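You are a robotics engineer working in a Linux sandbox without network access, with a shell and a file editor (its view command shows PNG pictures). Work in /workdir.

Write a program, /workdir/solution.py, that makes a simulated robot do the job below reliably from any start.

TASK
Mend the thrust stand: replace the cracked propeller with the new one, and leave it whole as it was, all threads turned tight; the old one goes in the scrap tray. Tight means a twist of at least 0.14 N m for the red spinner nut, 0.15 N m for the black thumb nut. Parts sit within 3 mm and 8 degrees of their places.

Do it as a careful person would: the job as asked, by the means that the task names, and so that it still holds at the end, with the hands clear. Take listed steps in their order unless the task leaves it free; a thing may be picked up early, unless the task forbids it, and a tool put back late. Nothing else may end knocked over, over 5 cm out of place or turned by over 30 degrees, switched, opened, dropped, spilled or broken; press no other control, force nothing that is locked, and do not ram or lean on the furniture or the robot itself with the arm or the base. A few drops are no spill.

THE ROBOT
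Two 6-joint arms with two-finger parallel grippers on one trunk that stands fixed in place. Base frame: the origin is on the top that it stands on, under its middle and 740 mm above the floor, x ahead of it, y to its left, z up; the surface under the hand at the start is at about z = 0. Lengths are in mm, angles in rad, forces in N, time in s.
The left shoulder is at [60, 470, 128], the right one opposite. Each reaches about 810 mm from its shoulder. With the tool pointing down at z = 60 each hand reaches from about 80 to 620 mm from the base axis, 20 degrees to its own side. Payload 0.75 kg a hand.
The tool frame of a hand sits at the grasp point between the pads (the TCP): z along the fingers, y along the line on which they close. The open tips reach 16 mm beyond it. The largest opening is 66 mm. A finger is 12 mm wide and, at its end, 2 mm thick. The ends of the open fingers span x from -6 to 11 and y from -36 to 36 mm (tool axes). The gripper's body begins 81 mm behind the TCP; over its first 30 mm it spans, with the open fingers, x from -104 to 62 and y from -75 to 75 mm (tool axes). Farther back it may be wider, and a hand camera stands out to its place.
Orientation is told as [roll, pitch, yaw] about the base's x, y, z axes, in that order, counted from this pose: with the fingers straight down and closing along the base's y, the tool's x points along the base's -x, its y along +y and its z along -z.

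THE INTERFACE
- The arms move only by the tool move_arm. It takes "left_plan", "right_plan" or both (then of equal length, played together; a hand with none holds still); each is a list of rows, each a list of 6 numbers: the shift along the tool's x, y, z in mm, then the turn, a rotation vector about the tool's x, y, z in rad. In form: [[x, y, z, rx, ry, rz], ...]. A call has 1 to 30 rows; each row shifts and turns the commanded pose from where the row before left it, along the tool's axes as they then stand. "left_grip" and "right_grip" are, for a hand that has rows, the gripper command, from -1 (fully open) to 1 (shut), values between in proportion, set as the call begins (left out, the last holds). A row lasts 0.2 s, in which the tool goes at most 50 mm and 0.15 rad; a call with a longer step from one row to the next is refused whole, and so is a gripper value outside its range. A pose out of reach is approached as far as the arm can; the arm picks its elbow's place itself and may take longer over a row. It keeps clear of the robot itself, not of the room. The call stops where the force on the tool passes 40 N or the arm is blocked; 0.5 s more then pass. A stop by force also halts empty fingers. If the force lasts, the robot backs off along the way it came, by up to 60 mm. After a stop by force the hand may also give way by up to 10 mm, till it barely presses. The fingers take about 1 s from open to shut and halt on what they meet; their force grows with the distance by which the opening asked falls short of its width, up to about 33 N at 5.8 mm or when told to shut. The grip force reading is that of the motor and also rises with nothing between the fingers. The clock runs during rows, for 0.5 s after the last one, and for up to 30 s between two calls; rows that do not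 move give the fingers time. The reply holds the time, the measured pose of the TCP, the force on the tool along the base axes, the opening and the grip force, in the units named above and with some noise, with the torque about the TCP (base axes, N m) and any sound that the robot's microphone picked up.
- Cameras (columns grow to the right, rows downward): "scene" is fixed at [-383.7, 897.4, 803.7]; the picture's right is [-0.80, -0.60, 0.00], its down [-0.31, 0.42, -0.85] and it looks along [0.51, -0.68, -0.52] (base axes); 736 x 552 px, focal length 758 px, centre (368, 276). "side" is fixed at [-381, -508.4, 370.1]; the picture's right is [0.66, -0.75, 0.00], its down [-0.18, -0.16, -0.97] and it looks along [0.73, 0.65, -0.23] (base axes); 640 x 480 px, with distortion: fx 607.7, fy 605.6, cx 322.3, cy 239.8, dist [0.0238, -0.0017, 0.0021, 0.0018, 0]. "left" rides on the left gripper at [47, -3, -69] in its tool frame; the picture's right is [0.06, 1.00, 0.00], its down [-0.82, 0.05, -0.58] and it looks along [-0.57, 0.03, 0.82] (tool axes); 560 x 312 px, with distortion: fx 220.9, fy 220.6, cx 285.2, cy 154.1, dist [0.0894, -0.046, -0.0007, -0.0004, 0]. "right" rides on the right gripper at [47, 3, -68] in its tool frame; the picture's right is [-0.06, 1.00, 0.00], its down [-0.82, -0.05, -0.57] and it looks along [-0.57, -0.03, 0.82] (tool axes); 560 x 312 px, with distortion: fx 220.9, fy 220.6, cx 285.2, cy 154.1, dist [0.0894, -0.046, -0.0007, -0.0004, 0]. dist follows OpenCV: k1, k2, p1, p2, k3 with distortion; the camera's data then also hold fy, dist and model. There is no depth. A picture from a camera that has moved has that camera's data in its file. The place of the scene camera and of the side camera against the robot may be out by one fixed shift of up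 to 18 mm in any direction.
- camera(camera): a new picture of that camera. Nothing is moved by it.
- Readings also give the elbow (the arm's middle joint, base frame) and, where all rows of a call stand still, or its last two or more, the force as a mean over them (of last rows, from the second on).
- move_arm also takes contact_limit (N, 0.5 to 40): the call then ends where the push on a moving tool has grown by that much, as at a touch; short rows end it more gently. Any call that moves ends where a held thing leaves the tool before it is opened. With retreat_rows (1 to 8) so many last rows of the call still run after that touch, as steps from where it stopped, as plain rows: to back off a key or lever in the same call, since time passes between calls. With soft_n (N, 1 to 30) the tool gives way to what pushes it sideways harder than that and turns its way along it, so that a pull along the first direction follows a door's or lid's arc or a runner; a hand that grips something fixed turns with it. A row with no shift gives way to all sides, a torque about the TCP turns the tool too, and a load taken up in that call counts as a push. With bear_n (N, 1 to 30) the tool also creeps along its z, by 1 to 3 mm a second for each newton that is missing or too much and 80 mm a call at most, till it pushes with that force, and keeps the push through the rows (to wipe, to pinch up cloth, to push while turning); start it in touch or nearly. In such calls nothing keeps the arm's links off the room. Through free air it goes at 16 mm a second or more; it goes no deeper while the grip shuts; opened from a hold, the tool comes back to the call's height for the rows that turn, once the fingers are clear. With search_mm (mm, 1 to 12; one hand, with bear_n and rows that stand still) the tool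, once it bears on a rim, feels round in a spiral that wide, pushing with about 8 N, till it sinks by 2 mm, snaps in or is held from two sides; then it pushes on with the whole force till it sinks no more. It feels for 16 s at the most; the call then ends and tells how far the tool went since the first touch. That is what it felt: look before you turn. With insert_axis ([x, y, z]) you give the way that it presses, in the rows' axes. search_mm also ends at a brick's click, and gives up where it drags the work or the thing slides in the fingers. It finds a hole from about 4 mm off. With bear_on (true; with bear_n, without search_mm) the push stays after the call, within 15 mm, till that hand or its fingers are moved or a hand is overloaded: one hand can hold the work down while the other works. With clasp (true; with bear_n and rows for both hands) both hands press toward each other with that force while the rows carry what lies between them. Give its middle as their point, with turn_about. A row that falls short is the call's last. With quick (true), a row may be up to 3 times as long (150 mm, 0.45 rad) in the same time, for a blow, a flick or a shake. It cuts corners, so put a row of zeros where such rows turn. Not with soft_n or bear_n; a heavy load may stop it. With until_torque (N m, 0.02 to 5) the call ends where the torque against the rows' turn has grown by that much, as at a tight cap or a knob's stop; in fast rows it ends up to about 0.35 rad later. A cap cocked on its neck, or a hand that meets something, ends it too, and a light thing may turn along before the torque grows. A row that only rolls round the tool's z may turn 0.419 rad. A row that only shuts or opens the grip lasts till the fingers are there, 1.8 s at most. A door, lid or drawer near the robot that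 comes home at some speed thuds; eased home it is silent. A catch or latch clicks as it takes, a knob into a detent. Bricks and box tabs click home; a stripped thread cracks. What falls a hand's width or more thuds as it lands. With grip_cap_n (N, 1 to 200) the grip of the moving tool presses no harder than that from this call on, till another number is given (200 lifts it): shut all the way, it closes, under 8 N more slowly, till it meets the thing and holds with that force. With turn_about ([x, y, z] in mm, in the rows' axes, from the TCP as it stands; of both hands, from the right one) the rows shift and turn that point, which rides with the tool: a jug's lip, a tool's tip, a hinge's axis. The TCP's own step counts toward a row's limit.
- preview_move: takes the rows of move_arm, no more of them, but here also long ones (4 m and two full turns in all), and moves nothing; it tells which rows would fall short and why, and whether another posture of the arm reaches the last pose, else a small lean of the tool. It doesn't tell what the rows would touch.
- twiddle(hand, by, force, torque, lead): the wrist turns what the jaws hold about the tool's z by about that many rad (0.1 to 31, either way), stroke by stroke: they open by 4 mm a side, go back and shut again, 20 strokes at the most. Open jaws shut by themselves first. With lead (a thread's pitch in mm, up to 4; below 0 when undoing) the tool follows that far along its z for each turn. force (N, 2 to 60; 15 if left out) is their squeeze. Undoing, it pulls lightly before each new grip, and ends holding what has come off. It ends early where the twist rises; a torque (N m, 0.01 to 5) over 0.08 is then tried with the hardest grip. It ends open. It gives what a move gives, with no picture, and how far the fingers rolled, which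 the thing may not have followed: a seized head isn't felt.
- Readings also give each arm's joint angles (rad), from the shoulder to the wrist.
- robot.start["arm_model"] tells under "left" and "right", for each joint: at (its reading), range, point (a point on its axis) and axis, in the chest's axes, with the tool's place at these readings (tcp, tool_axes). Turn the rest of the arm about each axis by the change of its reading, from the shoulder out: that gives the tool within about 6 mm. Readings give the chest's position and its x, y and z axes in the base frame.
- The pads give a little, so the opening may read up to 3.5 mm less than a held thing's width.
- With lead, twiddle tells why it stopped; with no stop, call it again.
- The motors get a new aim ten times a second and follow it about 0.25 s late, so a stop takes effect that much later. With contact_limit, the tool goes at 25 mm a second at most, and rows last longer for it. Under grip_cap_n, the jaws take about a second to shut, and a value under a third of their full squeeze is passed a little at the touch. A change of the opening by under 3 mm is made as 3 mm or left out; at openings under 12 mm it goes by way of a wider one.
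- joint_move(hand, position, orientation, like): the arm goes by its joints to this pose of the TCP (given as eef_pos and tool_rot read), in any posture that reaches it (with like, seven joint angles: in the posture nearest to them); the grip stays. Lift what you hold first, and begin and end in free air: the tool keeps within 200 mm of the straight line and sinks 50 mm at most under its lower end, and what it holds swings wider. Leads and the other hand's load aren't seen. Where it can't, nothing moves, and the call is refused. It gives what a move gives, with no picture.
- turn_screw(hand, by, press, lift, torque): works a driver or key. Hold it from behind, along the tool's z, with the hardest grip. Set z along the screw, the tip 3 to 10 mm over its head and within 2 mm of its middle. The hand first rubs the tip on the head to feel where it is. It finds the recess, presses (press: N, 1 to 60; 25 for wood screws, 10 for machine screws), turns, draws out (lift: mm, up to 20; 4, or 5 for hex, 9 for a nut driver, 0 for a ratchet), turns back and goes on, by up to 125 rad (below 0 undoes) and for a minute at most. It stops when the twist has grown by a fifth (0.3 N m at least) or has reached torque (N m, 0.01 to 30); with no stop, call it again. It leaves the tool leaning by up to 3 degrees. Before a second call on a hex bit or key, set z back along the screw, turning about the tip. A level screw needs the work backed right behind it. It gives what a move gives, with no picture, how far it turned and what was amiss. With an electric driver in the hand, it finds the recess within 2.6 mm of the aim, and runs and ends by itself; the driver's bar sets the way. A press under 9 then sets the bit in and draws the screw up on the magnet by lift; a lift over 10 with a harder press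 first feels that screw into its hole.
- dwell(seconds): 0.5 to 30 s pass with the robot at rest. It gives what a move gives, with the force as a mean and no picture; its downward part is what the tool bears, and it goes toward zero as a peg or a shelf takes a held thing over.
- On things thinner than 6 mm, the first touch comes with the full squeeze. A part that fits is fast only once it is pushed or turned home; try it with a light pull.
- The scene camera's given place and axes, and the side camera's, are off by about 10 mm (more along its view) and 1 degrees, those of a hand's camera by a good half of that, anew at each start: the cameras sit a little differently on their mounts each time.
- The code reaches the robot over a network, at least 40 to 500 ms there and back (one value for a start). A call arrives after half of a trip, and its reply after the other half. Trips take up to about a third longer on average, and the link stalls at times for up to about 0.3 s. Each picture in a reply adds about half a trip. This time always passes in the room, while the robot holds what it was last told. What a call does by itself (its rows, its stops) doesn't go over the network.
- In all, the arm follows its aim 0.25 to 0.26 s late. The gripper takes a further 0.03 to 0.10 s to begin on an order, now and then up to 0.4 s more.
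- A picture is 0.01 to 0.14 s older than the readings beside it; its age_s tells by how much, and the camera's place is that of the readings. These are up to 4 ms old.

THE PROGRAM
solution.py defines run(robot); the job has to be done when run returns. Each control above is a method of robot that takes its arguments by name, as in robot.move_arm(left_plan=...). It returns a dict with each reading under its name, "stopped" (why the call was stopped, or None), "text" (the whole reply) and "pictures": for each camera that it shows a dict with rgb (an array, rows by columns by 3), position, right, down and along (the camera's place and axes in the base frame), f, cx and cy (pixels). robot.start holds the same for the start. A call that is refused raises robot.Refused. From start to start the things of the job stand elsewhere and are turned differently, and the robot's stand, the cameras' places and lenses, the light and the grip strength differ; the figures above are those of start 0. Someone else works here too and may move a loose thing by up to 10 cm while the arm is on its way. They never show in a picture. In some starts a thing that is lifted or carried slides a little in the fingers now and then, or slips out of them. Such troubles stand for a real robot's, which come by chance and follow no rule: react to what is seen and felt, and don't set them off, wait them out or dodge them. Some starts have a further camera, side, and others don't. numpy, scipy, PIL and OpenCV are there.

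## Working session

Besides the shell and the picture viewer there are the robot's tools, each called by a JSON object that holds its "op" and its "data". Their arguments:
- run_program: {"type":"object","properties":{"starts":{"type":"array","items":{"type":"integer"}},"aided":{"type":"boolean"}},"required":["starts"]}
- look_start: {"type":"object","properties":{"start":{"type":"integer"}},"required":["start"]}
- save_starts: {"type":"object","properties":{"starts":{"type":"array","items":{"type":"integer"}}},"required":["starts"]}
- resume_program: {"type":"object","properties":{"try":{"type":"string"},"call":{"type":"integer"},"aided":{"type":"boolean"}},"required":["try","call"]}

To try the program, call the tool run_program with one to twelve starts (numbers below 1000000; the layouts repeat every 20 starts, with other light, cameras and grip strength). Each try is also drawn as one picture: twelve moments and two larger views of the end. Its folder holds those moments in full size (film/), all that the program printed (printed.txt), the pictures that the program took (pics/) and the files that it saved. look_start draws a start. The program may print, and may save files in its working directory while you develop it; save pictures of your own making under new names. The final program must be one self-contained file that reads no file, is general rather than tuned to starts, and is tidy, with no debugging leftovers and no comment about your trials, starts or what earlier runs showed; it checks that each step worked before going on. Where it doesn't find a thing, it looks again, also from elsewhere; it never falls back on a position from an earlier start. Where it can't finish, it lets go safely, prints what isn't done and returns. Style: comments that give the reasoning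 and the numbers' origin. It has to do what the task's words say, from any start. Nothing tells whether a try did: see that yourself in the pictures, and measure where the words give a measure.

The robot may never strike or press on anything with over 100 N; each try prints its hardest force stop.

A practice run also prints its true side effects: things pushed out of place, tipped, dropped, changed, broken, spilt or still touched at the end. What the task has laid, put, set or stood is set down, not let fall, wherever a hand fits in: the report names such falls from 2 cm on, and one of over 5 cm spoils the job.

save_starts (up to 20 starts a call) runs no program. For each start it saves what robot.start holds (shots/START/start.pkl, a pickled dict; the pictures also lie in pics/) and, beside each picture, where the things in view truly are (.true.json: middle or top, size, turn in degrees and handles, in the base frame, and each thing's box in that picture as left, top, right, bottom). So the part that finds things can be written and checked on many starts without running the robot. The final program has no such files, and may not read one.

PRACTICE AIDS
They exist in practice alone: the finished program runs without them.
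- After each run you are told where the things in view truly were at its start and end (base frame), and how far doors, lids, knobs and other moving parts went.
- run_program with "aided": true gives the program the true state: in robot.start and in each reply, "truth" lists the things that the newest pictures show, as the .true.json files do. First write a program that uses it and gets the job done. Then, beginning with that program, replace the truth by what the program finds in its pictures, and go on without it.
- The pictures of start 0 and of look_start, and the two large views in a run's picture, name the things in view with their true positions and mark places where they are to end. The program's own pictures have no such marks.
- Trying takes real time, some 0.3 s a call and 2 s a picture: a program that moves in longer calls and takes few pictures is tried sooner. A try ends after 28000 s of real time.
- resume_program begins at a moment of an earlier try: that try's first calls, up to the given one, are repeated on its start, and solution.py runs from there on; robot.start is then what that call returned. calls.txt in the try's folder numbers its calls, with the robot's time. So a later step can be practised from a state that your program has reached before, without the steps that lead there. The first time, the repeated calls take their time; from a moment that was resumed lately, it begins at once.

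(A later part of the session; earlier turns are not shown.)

View /tmp/scene0.png

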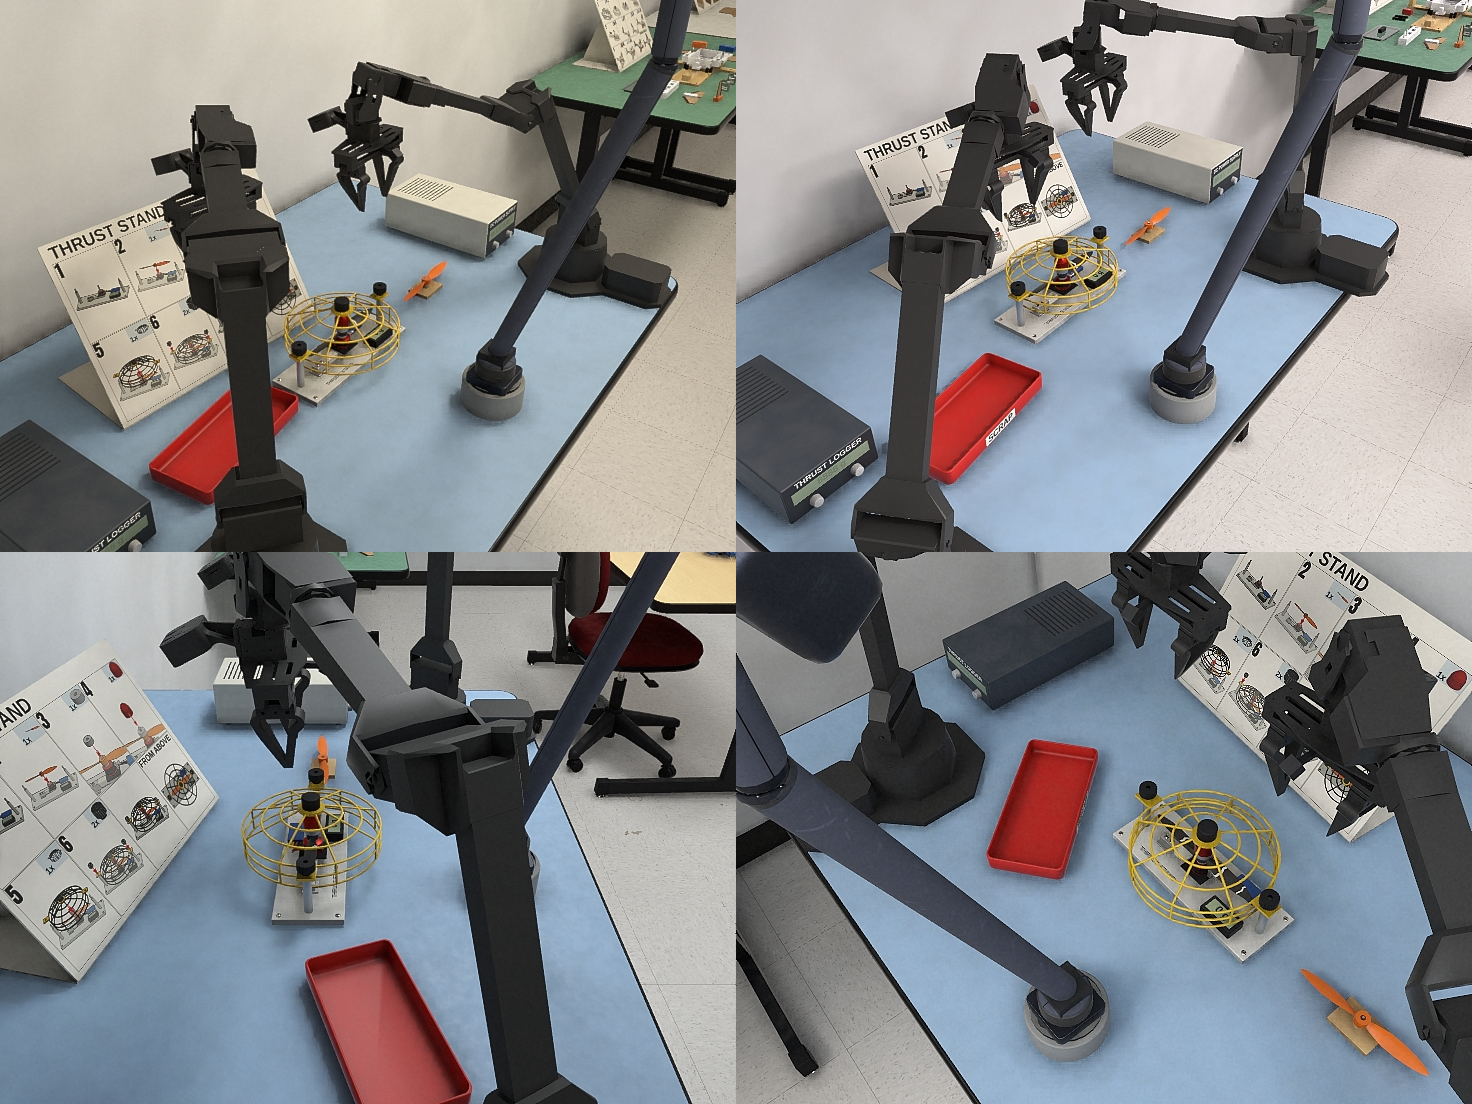

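View /tmp/scene4.png

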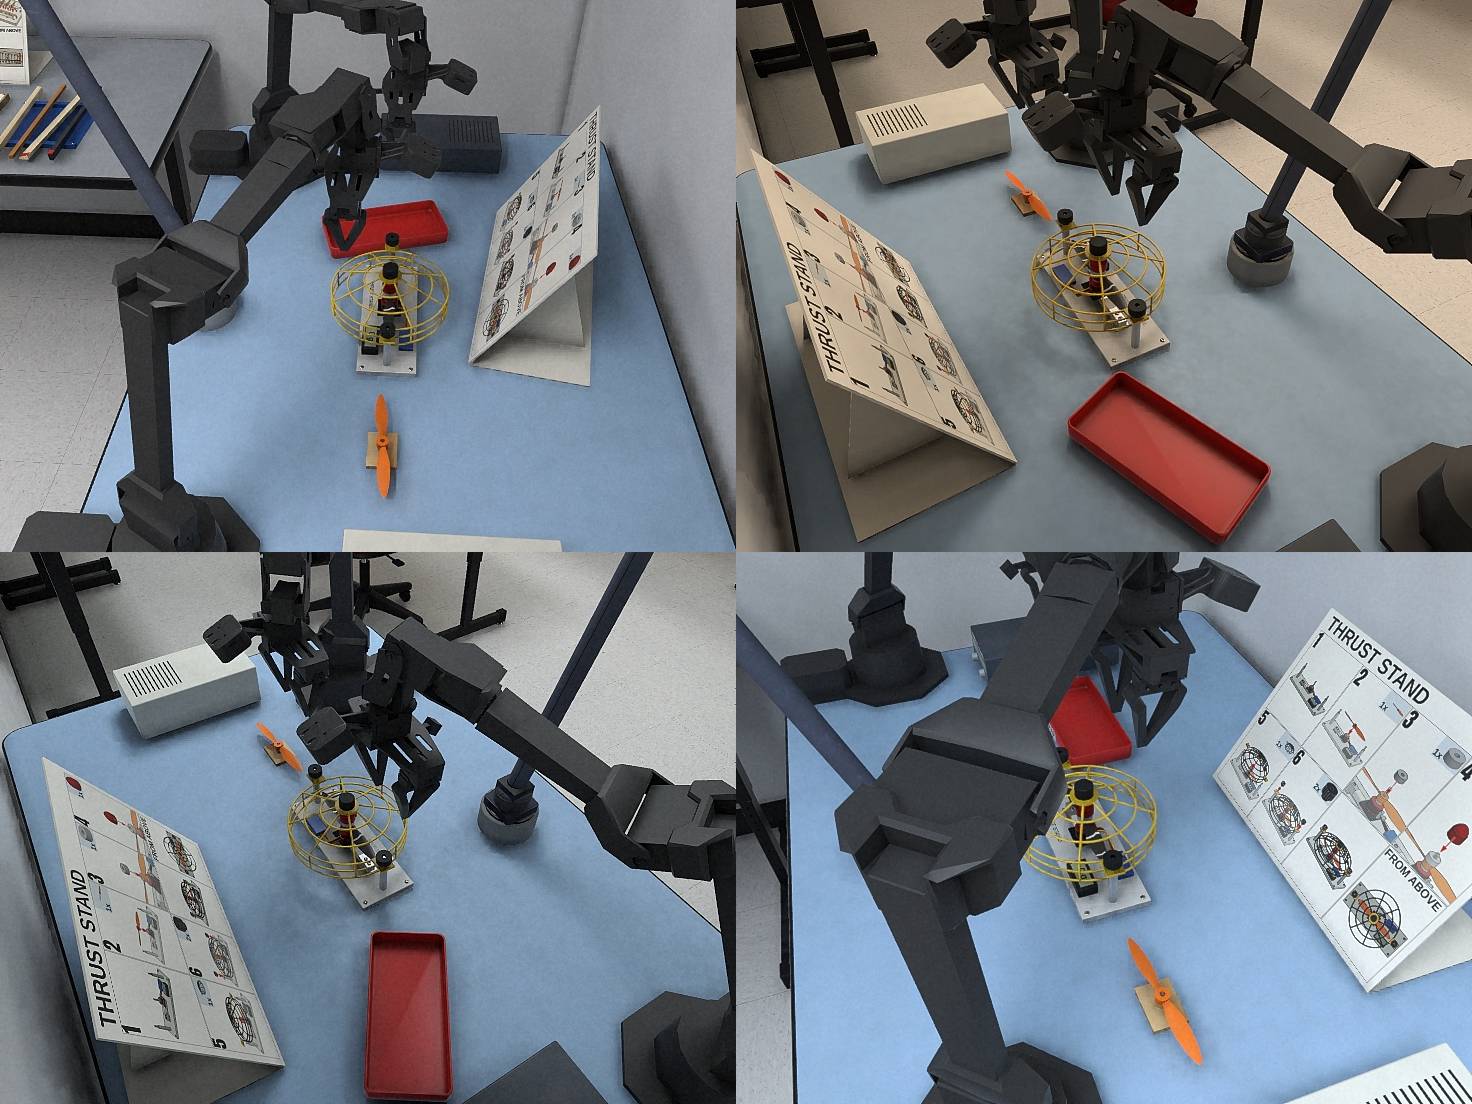

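View /tmp/side16.png

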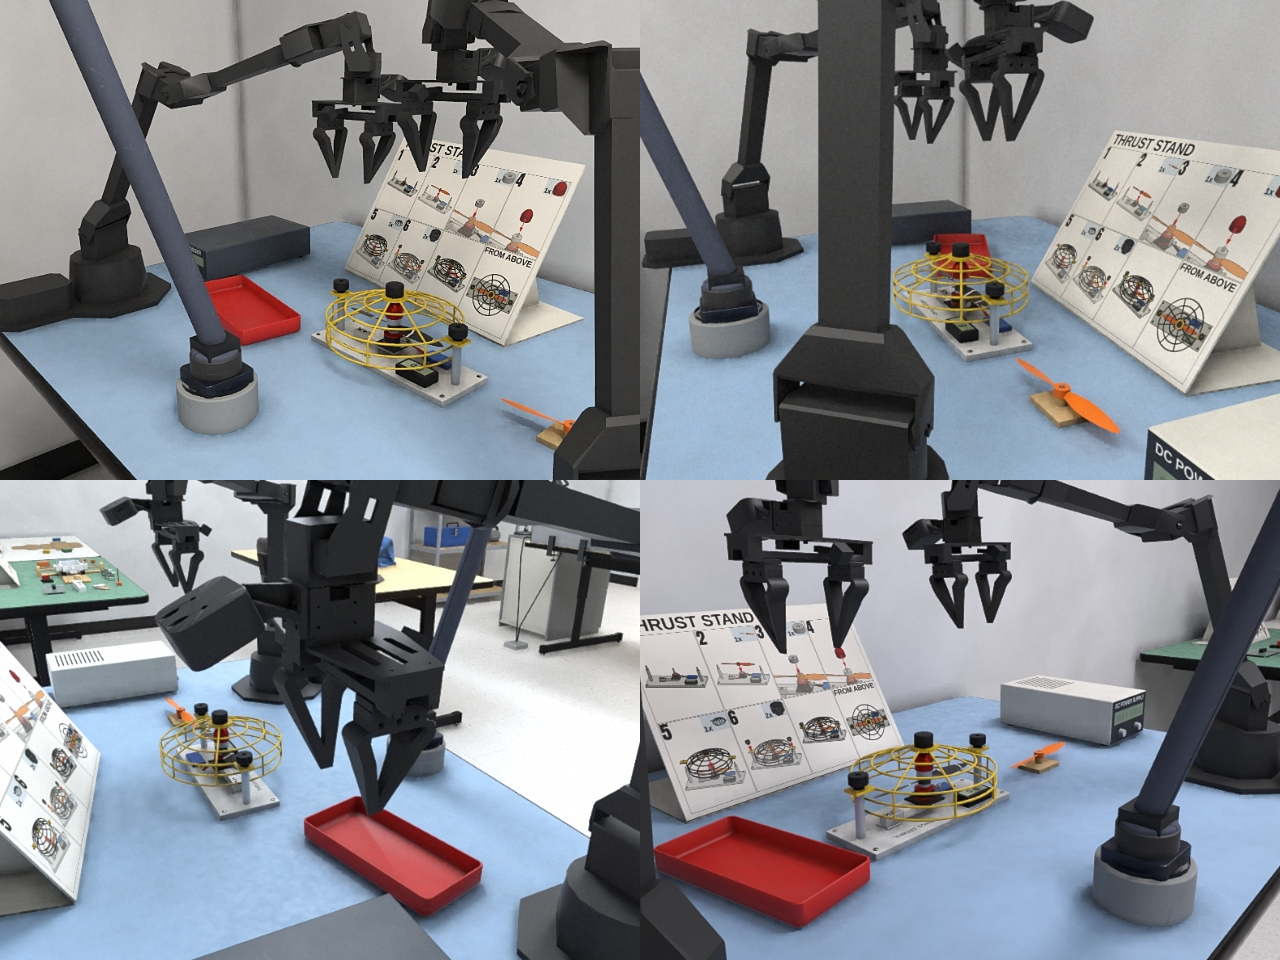

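```bash
mkdir -p /workdir/dev; cd /workdir; cat > solution.py <<'EOF'
import numpy as np, pickle, time, inspect
from scipy.spatial.transform import Rotation as Ro
R0=np.diag([-1.,1,-1])
def rot(rpy): return Ro.from_euler('xyz',rpy).as_matrix()@R0
def run(robot):
    st={'r':robot.start}
    log=[]
    def go(h,p,rpy,grip=None,**kw):
        r=st['r']; P=np.array(r[h+'_eef_pos']); R=rot(r[h+'_tool_rot'])
        Rt=rot(rpy); rv=Ro.from_matrix(R.T@Rt).as_rotvec(); d=np.array(p)-P
        n=int(max(np.linalg.norm(d)/30,np.linalg.norm(rv)/.12))+1
        rows=[]
        for i in range(n):
            rows.append([*(R.T@d/n),*(rv/n)]); R=R@Ro.from_rotvec(rv/n).as_matrix()
        a={h+'_plan':[[float(x) for x in w] for w in rows]}
        if grip is not None:a[h+'_grip']=grip
        t=time.time()
        r=robot.move_arm(**a,**kw); st['r']=r
        print(h,p,rpy,'->',r['t'],r[h+'_eef_pos'],r[h+'_tool_rot'],r[h+'_contact_force'],r['stopped'],list(r['pictures']),round(time.time()-t,2))
        return r
    def pic(h):
        t=time.time()
        r=robot.camera(camera=h); log.append(r); st['r']=r
        print('pic',r['t'],r[h+'_eef_pos'] if h in('left','right') else '',round(time.time()-t,2))
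    r=go('left',[250,300,260],[0,0,0])
    print(r['text'])
    go('right',[200,50,200],[0,0,0]); pic('right')
    print(log[-1]['text'], list(log[-1]))
    go('right',[200,50,200],[0,0,0]); pic('right')
    go('right',[265,50,200],[0,0.4,0]); pic('right')
    go('right',[265,50,160],[0,0,0]); pic('right')
    go('right',[265,-62,140],[0,0,0]); pic('right')
    go('right',[265,-62,140],[0,0,0],grip=0); pic('right')
    go('right',[265,-62,140],[0,0,0],grip=1); pic('right')
    go('right',[265,-225,140],[0,0,0],grip=-1); 
    go('right',[255,-225,80],[0,0,0],grip=-1); pic('right')
    go('right',[150,-100,100],[0,-0.4,0.5],grip=-1); pic('right')
    go('right',[150,-100,200],[0,-0.4,0.5],grip=-1); 
    go('right',[380,100,200],[0,-0.5,0],grip=-1); pic('right')
    pickle.dump(log,open('log.pkl','wb'))
EOF
```

```text
(no output)
```

{"op": "run_program", "data": {"starts": [0], "aided": true}}

```text
start 0: the program crashed; ended at 3 s after 3 calls; force stops 0; side effects: none; picture: runs/002_start0/film.png
truly, at the start (base frame, mm): new propeller middle [265.0, -225.0, 23.0], turned -86.0 degrees; propeller washer middle [265.0, 50.0, 65.0], turned -90.0 degrees; yellow wire guard middle [265.0, 50.0, 77.0], turned -90.0 degrees; red spinner nut middle [265.0, 50.0, 82.0], turned -90.0 degrees; black thumb nut middle [265.0, 162.0, 83.0], turned -90.0 degrees; black thumb nut middle [265.0, -62.0, 83.0], turned -90.0 degrees; cracked propeller middle [265.0, 50.0, 55.0], turned -90.0 degrees; scrap top [273.0, 321.0, 4.0], turned -82.0 degrees; thrust stand leaflet middle [496.0, 178.0, 133.0], turned -95.0 degrees; scrap tray middle [273.0, 321.0, 14.0], turned -82.0 degrees
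truly, at the end (base frame, mm): new propeller middle [265.0, -225.0, 23.0], turned -86.0 degrees; propeller washer middle [265.0, 50.0, 65.0], turned -90.0 degrees; yellow wire guard middle [265.0, 50.0, 77.0], turned -90.0 degrees; red spinner nut middle [265.0, 50.0, 82.0], turned -90.0 degrees; black thumb nut middle [265.0, 162.0, 83.0], turned -90.0 degrees; black thumb nut middle [265.0, -62.0, 83.0], turned -90.0 degrees; cracked propeller middle [265.0, 50.0, 55.0], turned -90.0 degrees; scrap top [273.0, 321.0, 4.0], turned -82.0 degrees; scrap tray middle [273.0, 321.0, 14.0], turned -82.0 degrees; thrust stand leaflet middle [496.0, 178.0, 133.0], turned -95.0 degrees
left [250, 300, 260] [0, 0, 0] -> 1.4 [251.7, 297.4, 259.0] [0.002, -0.001, -0.001] [1.4, -0.8, 1.8] None [] 1.15
t: 1.4
left_eef_pos: [251.7, 297.4, 259.0]
left_tool_rot: [0.002, -0.001, -0.001]
left_contact_force: [1.4, -0.8, 1.8]
left_moment: [-0.02, 0.0, -0.05]
left_gripper_width: 66.0
left_gripper_force: 0.0
left_joint angles: [0.735, -0.33, 0.0, 1.808, -0.002, 1.665, 0.731]
left_elbow: [30.0, 497.1, 431.1]
right_eef_pos: [282.9, -55.2, 266.0]
right_tool_rot: [-0.016, 0.009, 0.008]
right_contact_force: [2.2, 1.6, 0.5]
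right_moment: [-0.06, 0.0, -0.02]
right_gripper_width: 66.0
right_gripper_force: 0.1
right_joint angles: [1.079, 0.48, 0.0, 0.754, 0.0, 1.925, 1.068]
right_elbow: [149.9, -301.0, 367.1]
left joints allow a turn about the tool's z of: [3.665, -2.269]
chest position: [0.1, 0.0, 127.8]
chest axes: [[1.0, 0.0, 0.0], [0.0, 1.0, 0.0], [0.0, 0.0, 1.0]]
right [200, 50, 200] [0, 0, 0] -> 3.1 [199.0, 46.9, 201.1] [-0.005, 0.0, 0.009] [-1.5, -5.4, -2.0] None [] 1.09
Traceback (most recent call last):
  File "solution.py", line 27, in run
    go('right',[200,50,200],[0,0,0]); pic('right')
                                      ~~~^^^^^^^^^
  File "solution.py", line 24, in pic
    print('pic',r['t'],r[h+'_eef_pos'] if h in('left','right') else '',round(time.time()-t,2))
                ~^^^^^
KeyError: 't'
```

```bash
cd /workdir; python3 - <<'EOF'
s=open('solution.py').read()
s=s.replace("log.append(r); st['r']=r","log.append((st['r'],r))").replace("print('pic',r['t'],r[h+'_eef_pos'] if h in('left','right') else '',round(time.time()-t,2))","print('pic',round(time.time()-t,2))").replace("print(log[-1]['text'], list(log[-1]))","print(log[-1][1]['text'], list(log[-1][1]), log[-1][1].get('truth'), list(log[-1][0]))")
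open('solution.py','w').write(s)
EOF
```

```text
(no output)
```

{"op": "run_program", "data": {"starts": [0], "aided": true}}

```text
start 0: the program ran to its end; ended at 22 s after 23 calls; force stops 0; side effects: none; picture: runs/003_start0/film.png
truly, at the start (base frame, mm): new propeller middle [265.0, -225.0, 23.0], turned -86.0 degrees; propeller washer middle [265.0, 50.0, 65.0], turned -90.0 degrees; yellow wire guard middle [265.0, 50.0, 77.0], turned -90.0 degrees; red spinner nut middle [265.0, 50.0, 82.0], turned -90.0 degrees; black thumb nut middle [265.0, 162.0, 83.0], turned -90.0 degrees; black thumb nut middle [265.0, -62.0, 83.0], turned -90.0 degrees; cracked propeller middle [265.0, 50.0, 55.0], turned -90.0 degrees; scrap top [273.0, 321.0, 4.0], turned -82.0 degrees; thrust stand leaflet middle [496.0, 178.0, 133.0], turned -95.0 degrees; scrap tray middle [273.0, 321.0, 14.0], turned -82.0 degrees
truly, at the end (base frame, mm): new propeller middle [265.0, -225.0, 23.0], turned -86.0 degrees; propeller washer middle [265.0, 50.0, 65.0], turned -90.0 degrees; yellow wire guard middle [265.0, 50.0, 77.0], turned -90.0 degrees; red spinner nut middle [265.0, 50.0, 82.0], turned -90.0 degrees; black thumb nut middle [265.0, 162.0, 83.0], turned -90.0 degrees; black thumb nut middle [265.0, -62.0, 83.0], turned -90.0 degrees; cracked propeller middle [265.0, 50.0, 55.0], turned -90.0 degrees; scrap top [273.0, 321.0, 4.0], turned -82.0 degrees; thrust stand leaflet middle [496.0, 178.0, 133.0], turned -95.0 degrees; scrap tray middle [273.0, 321.0, 14.0], turned -82.0 degrees
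: -90.0, 'tilt': 0, 'foot_top_z': [74.0, 92.0]}, {'name': 'black thumb nut', 'centre': [265.0, -62.0, 83.0], 'size': [24.0, 24.0, 18.0], 'yaw': -90.0, 'tilt': 0, 'foot_top_z': [74.0, 92.0]}, {'name': 'cracked propeller', 'centre': [265.0, 50.0, 55.0], 'size': [178.0, 18.0, 10.0], 'yaw': -90.0, 'tilt': 0, 'foot_top_z': [50.0, 60.0]}, {'name': 'scrap', 'top': [273.0, 321.0, 4.0], 'size': [224.0, 104.0], 'yaw': -82.0}, {'name': 'scrap tray', 'centre': [273.0, 321.0, 14.0], 'size': [230.0, 110.0, 28.0], 'yaw': -82.0, 'tilt': 0, 'foot_top_z': [0.0, 28.0]}, {'name': 'thrust stand leaflet', 'centre': [496.0, 178.0, 133.0], 'size': [420.0, 193.0, 265.0], 'yaw': -95.0, 'tilt': 0, 'foot_top_z': [0.0, 265.0]}] ['stopped', 'text', 't', 'left_eef_pos', 'left_tool_rot', 'left_contact_force', 'left_moment', 'left_gripper_width', 'left_gripper_force', 'left_joint angles', 'left_elbow', 'right_eef_pos', 'right_tool_rot', 'right_contact_force', 'right_moment', 'right_gripper_width', 'right_gripper_force', 'right_joint angles', 'right_elbow', "right joints allow a turn about the tool's z of", 'chest position', 'chest axes', 'truth', 'pictures']
right [200, 50, 200] [0, 0, 0] -> 4.1 [200.0, 51.6, 198.6] [-0.001, -0.002, 0.005] [-0.7, -4.0, -2.3] None [] 0.75
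pic 0.79
right [265, 50, 200] [0, 0.4, 0] -> 5.1 [203.3, 51.6, 198.8] [0.002, 0.023, 0.002] [-0.8, -2.9, 0.6] None [] 0.6
pic 0.95
right [265, 50, 160] [0, 0, 0] -> 6.7 [266.7, 48.2, 163.4] [0.0, 0.004, -0.014] [-0.3, -1.8, 0.5] None [] 1.21
pic 0.84
right [265, -62, 140] [0, 0, 0] -> 8.6 [263.7, -60.0, 130.7] [-0.008, 0.009, 0.002] [1.3, 3.1, -1.1] None [] 1.05
pic 0.77
right [265, -62, 140] [0, 0, 0] -> 10.2 [264.3, -62.7, 140.4] [0.003, -0.005, 0.005] [1.7, 3.9, 1.3] None [] 1.1
pic 1.0
right [265, -62, 140] [0, 0, 0] -> 11.7 [264.1, -64.5, 141.1] [-0.003, 0.0, 0.003] [-1.8, -0.8, -2.0] None [] 0.97
pic 0.74
right [265, -225, 140] [0, 0, 0] -> 13.7 [266.0, -218.9, 141.7] [0.014, -0.002, -0.004] [1.4, 1.9, 1.3] None [] 1.35
right [255, -225, 80] [0, 0, 0] -> 14.9 [257.6, -226.3, 83.7] [0.009, -0.009, -0.002] [0.6, 0.4, 2.0] None [] 0.75
pic 0.95
right [150, -100, 100] [0, -0.4, 0.5] -> 16.9 [149.2, -106.6, 95.1] [-0.014, -0.39, 0.504] [-0.6, -2.1, -0.4] None [] 1.27
pic 1.12
right [150, -100, 200] [0, -0.4, 0.5] -> 18.6 [150.7, -98.3, 194.6] [-0.011, -0.394, 0.499] [-0.7, -0.3, -1.7] None [] 0.99
right [380, 100, 200] [0, -0.5, 0] -> 21.3 [327.1, 61.6, 207.1] [0.014, -0.475, 0.112] [0.1, 0.4, 1.3] None [] 1.84
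pic 0.83
```

```bash
cd /workdir; ls -R runs/003_start0; cat runs/003_start0/calls.txt | cut -c1-200; cat > dev/mont.py <<'EOF'
import sys
from PIL import Image, ImageDraw
def mont(files,out,cols=3,scale=1):
    ims=[Image.open(f).convert('RGB') for f in files]
    w,h=ims[0].size; w=int(w*scale);h=int(h*scale)
    im=Image.new('RGB',(w*cols,h*((len(ims)+cols-1)//cols)))
    for j,i in enumerate(ims):
        i=i.resize((w,h),Image.LANCZOS); ImageDraw.Draw(i).text((3,3),files[j].split('/')[-1],fill=(0,255,0))
        im.paste(i,((j%cols)*w,(j//cols)*h))
    im.save(out)
if __name__=='__main__':
    mont(sys.argv[3:],'/tmp/m.png',int(sys.argv[1]),float(sys.argv[2]))
EOF
python3 dev/mont.py 3 1 $(ls runs/003_start0/pics/*right.png); python3 -c "
import pickle
L=pickle.load(open('runs/003_start0/log.pkl','rb'))
print(L[2][0]['text']); print(L[-1][0]['text']);print(L[0][1]['text'],list(L[0][1]))"
```

```text
runs/003_start0:
calls.txt
film
film.png
log.pkl
pics
printed.txt
solution.py

runs/003_start0/film:
00_0s.png
01_0s.png
02_5s.png
03_5s.png
04_5s.png
05_10s.png
06_10s.png
07_17s.png
08_17s.png
09_17s.png
10_22s.png
11_22s.png

runs/003_start0/pics:
000_left.json
000_left.png
000_right.json
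000_right.png
000_scene.json
000_scene.png
000_side.json
000_side.png
003_right.json
003_right.png
005_right.json
005_right.png
008_right.json
008_right.png
010_right.json
010_right.png
012_right.json
012_right.png
015_right.json
015_right.png
017_right.json
017_right.png
020_right.json
020_right.png
023_right.json
023_right.png
026_right.json
026_right.png
1 1.4 s move_arm
2 3.1 s move_arm
3 3.2 s camera
4 4.1 s move_arm
5 4.2 s camera
6 5.1 s move_arm
7 5.2 s camera
8 6.7 s move_arm
9 6.8 s camera
10 8.6 s move_arm
11 8.7 s camera
12 10.2 s move_arm
13 10.3 s camera
14 11.7 s move_arm
15 11.8 s camera
16 13.7 s move_arm
17 14.9 s move_arm
18 15.0 s camera
19 16.9 s move_arm
20 17.1 s camera
21 18.6 s move_arm
22 21.3 s move_arm
23 21.4 s camera
t: 5.1
left_eef_pos: [251.0, 297.8, 258.2]
left_tool_rot: [0.004, 0.0, -0.001]
left_contact_force: [1.6, -0.1, 1.7]
left_moment: [0.02, 0.0, -0.03]
left_gripper_width: 66.0
left_gripper_force: 0.1
left_joint angles: [0.735, -0.332, 0.0, 1.813, -0.002, 1.663, 0.731]
left_elbow: [28.8, 497.8, 431.2]
right_eef_pos: [203.3, 51.6, 198.8]
right_tool_rot: [0.002, 0.023, 0.002]
right_contact_force: [-0.8, -2.9, 0.6]
right_moment: [0.04, -0.02, 0.02]
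right_gripper_width: 66.0
right_gripper_force: 0.0
right_joint angles: [1.295, 0.874, 0.0, 0.272, 0.026, 2.0, 1.304]
right_elbow: [133.1, -212.0, 275.1]
right hand out of reach, approached as far as the arm can: row 1 (row 1: the arm is stretched; short by 12.0 mm and 0.07 rad)
right joints allow a turn about the tool's z of: [1.745, -4.363]
chest position: [0.1, 0.0, 127.8]
chest axes: [[1.0, 0.0, 0.0], [0.0, 1.0, 0.0], [0.0, 0.0, 1.0]]
t: 21.3
left_eef_pos: [249.9, 298.4, 257.5]
left_tool_rot: [0.003, 0.0, -0.002]
left_contact_force: [1.8, -0.4, 0.1]
left_moment: [0.03, 0.01, -0.03]
left_gripper_width: 66.0
left_gripper_force: 0.1
left_joint angles: [0.737, -0.333, 0.0, 1.817, -0.002, 1.663, 0.733]
left_elbow: [28.8, 497.8, 431.2]
right_eef_pos: [327.1, 61.6, 207.1]
right_tool_rot: [0.014, -0.475, 0.112]
right_contact_force: [0.1, 0.4, 1.3]
right_moment: [-0.01, 0.06, -0.02]
right_gripper_width: 66.0
right_gripper_force: 0.1
right_joint angles: [1.243, 0.89, 0.0, 0.29, -0.424, 1.719, 1.012]
right_elbow: [147.0, -214.1, 269.9]
right hand out of reach, approached as far as the arm can: row 9 (row 9: the arm is stretched; short by 12.0 mm and 0.017 rad)
right joints allow a turn about the tool's z of: [2.094, -4.014]
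chest position: [0.1, 0.0, 127.8]
chest axes: [[1.0, 0.0, 0.0], [0.0, 1.0, 0.0], [0.0, 0.0, 1.0]]
taken ['stopped', 'text', 'taken', 'truth', 'pictures']
```

View /tmp/m.png

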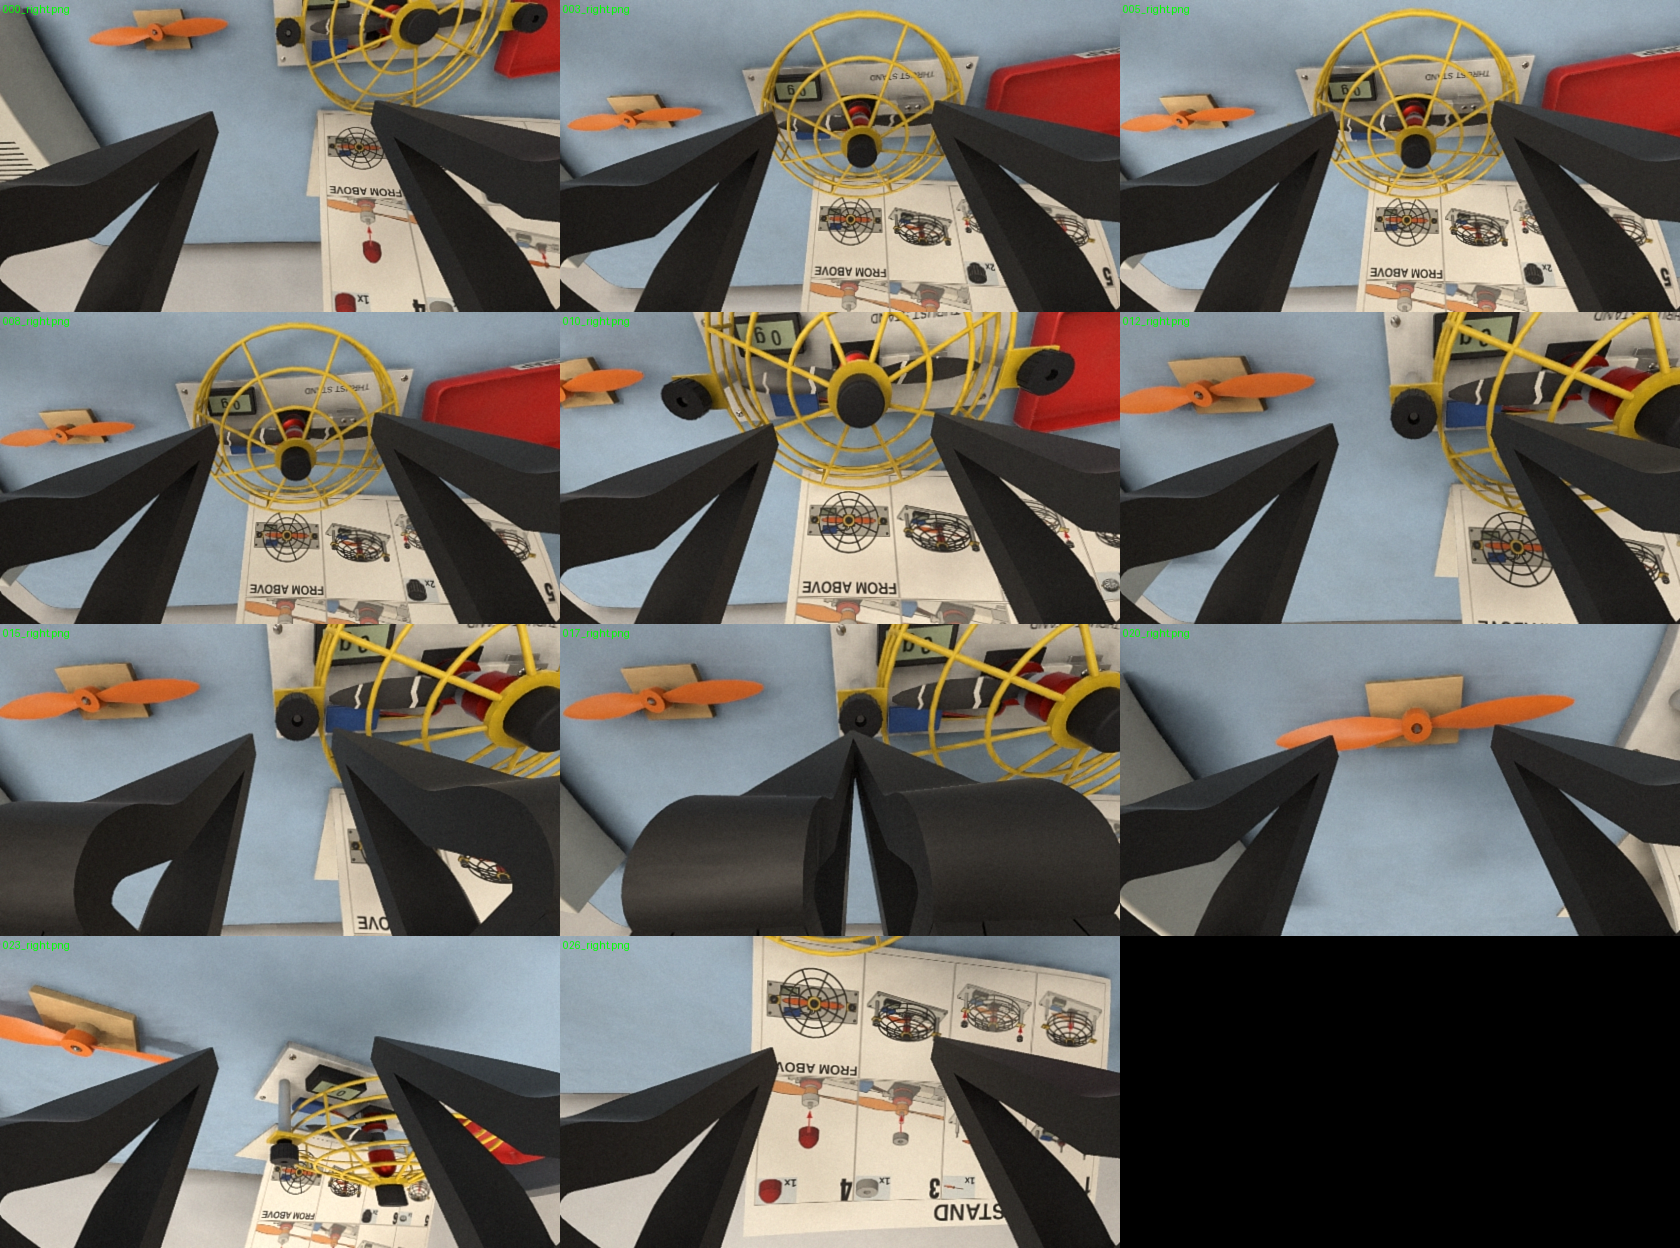

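```bash
cd /workdir; python3 dev/mont.py 1 3 runs/003_start0/pics/010_right.png runs/003_start0/pics/023_right.png
```

```text
(no output)
```

View /tmp/m.png

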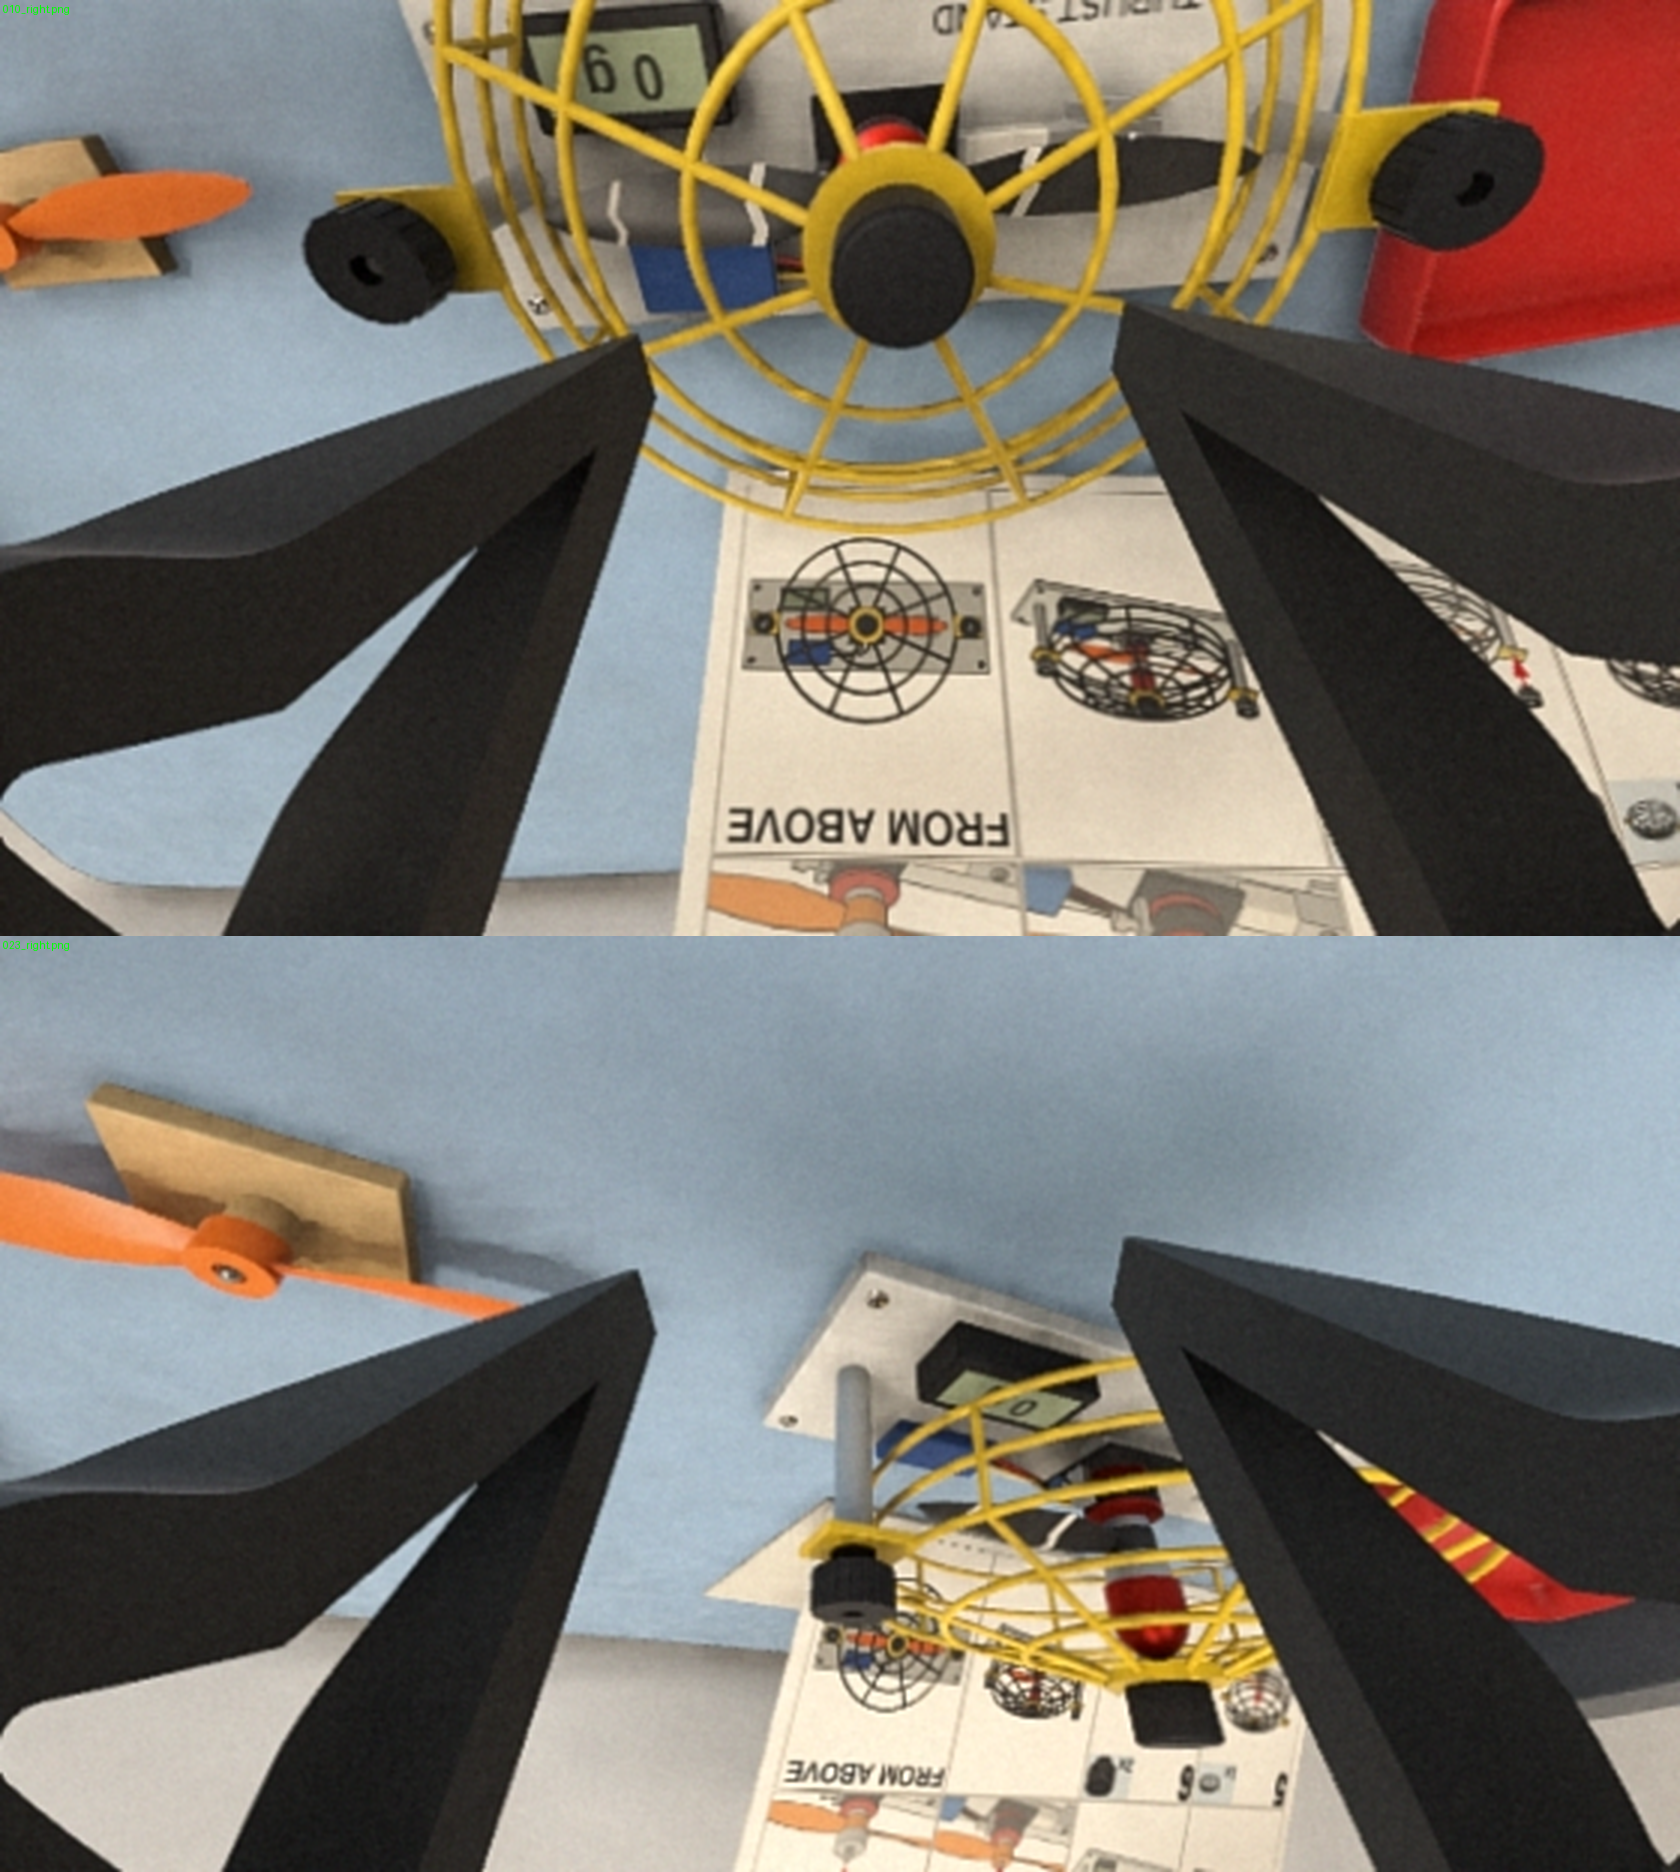

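```bash
cd /workdir; cat > solution.py <<'EOF'
import numpy as np, pickle, time, inspect
from scipy.spatial.transform import Rotation as Ro
R0=np.diag([-1.,1,-1])
def rot(rpy): return Ro.from_euler('xyz',rpy).as_matrix()@R0
def run(robot):
    st={'r':robot.start}
    C=[np.array(t['centre']) for t in robot.start['truth'] if 'guard' in t['name']][0]*[1,1,0]
    cmd={h:(np.array(robot.start[h+'_eef_pos']),rot(robot.start[h+'_tool_rot'])) for h in('left','right')}
    log=[]
    def go(h,p,rpy,grip=None,**kw):
        P,R=cmd[h]
        Rt=rot(rpy); rv=Ro.from_matrix(R.T@Rt).as_rotvec(); d=np.array(p)-P
        n=int(max(np.linalg.norm(d)/25,np.linalg.norm(rv)/.12))+1
        rows=[]
        for i in range(n):
            rows.append([*(R.T@d/n),*(rv/n)]); R=R@Ro.from_rotvec(rv/n).as_matrix()
        rows+=[[0]*6]*2
        a={h+'_plan':[[float(x) for x in w] for w in rows]}
        if grip is not None:a[h+'_grip']=grip
        r=robot.move_arm(**a,**kw); st['r']=r; cmd[h]=(np.array(p,float),Rt)
        print(h,np.round(d,1),rpy,'err',np.round(r[h+'_eef_pos']-np.array(p),1),np.round(r[h+'_tool_rot']-np.array(rpy),3),r[h+'_contact_force'],r['stopped'],'REACH' if 'out of reach' in r['text'] else '')
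        return r
    def pic(h):
        r=robot.camera(camera=h); log.append((h,cmd[h],st['r'],r['pictures'][h]))
    go('left',[250,330,260],[0,0,0])
    for h,s in(('right',-1),('left',1)):
        def g(x,y,z,rpy=(0,0,0),p=True,**k):
            go(h,C+[x,s*y,z],list(rpy),**k)
            if p: pic(h)
        g(-40,112,200)
        g(0,112,150)
        for i in range(4): g(i+1,112,150,p=False)
        pic(h)
        for i in range(8): g(3-i,112,150,p=False)
        pic(h)
        g(0,112,125)
        g(0,112,150)
        g(0,112,150,(0,0,.5))
        g(0,112,150,(0,0,0))
        g(0,112,150,(0,0,-.5))
        g(0,112,150,(0,0,0))
        g(0,112,150,(0,0,-s*1.0))
        g(0,112,150,(0,0,-s*1.57))
        g(0,112,150,(0,0.2,0))
        g(0,112,150,(0,0,0))
        g(0,112,150,(0,-0.2,0))
        g(0,112,150,(0,0,0))
        g(0,112,150,(0.2,0,0))
        g(0,112,150,(0,0,0))
        g(0,112,150,(-0.2,0,0))
        g(0,112,150,(0,0,0))
        g(0,60,160)
        g(0,0,160)
        g(-40,0,160)
        g(0,0,160)
        g(0,60,160)
        g(-100,60,160)
        g(-100,160,160)
        g(-80,200,100,(0,0,-s*.9))
        g(-80,200,240,(0,0,-s*.9))
        go(h,[250,s*330,260],[0,0,0])
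    pickle.dump((robot.start,log),open('log.pkl','wb'))
EOF
```

```text
(no output)
```

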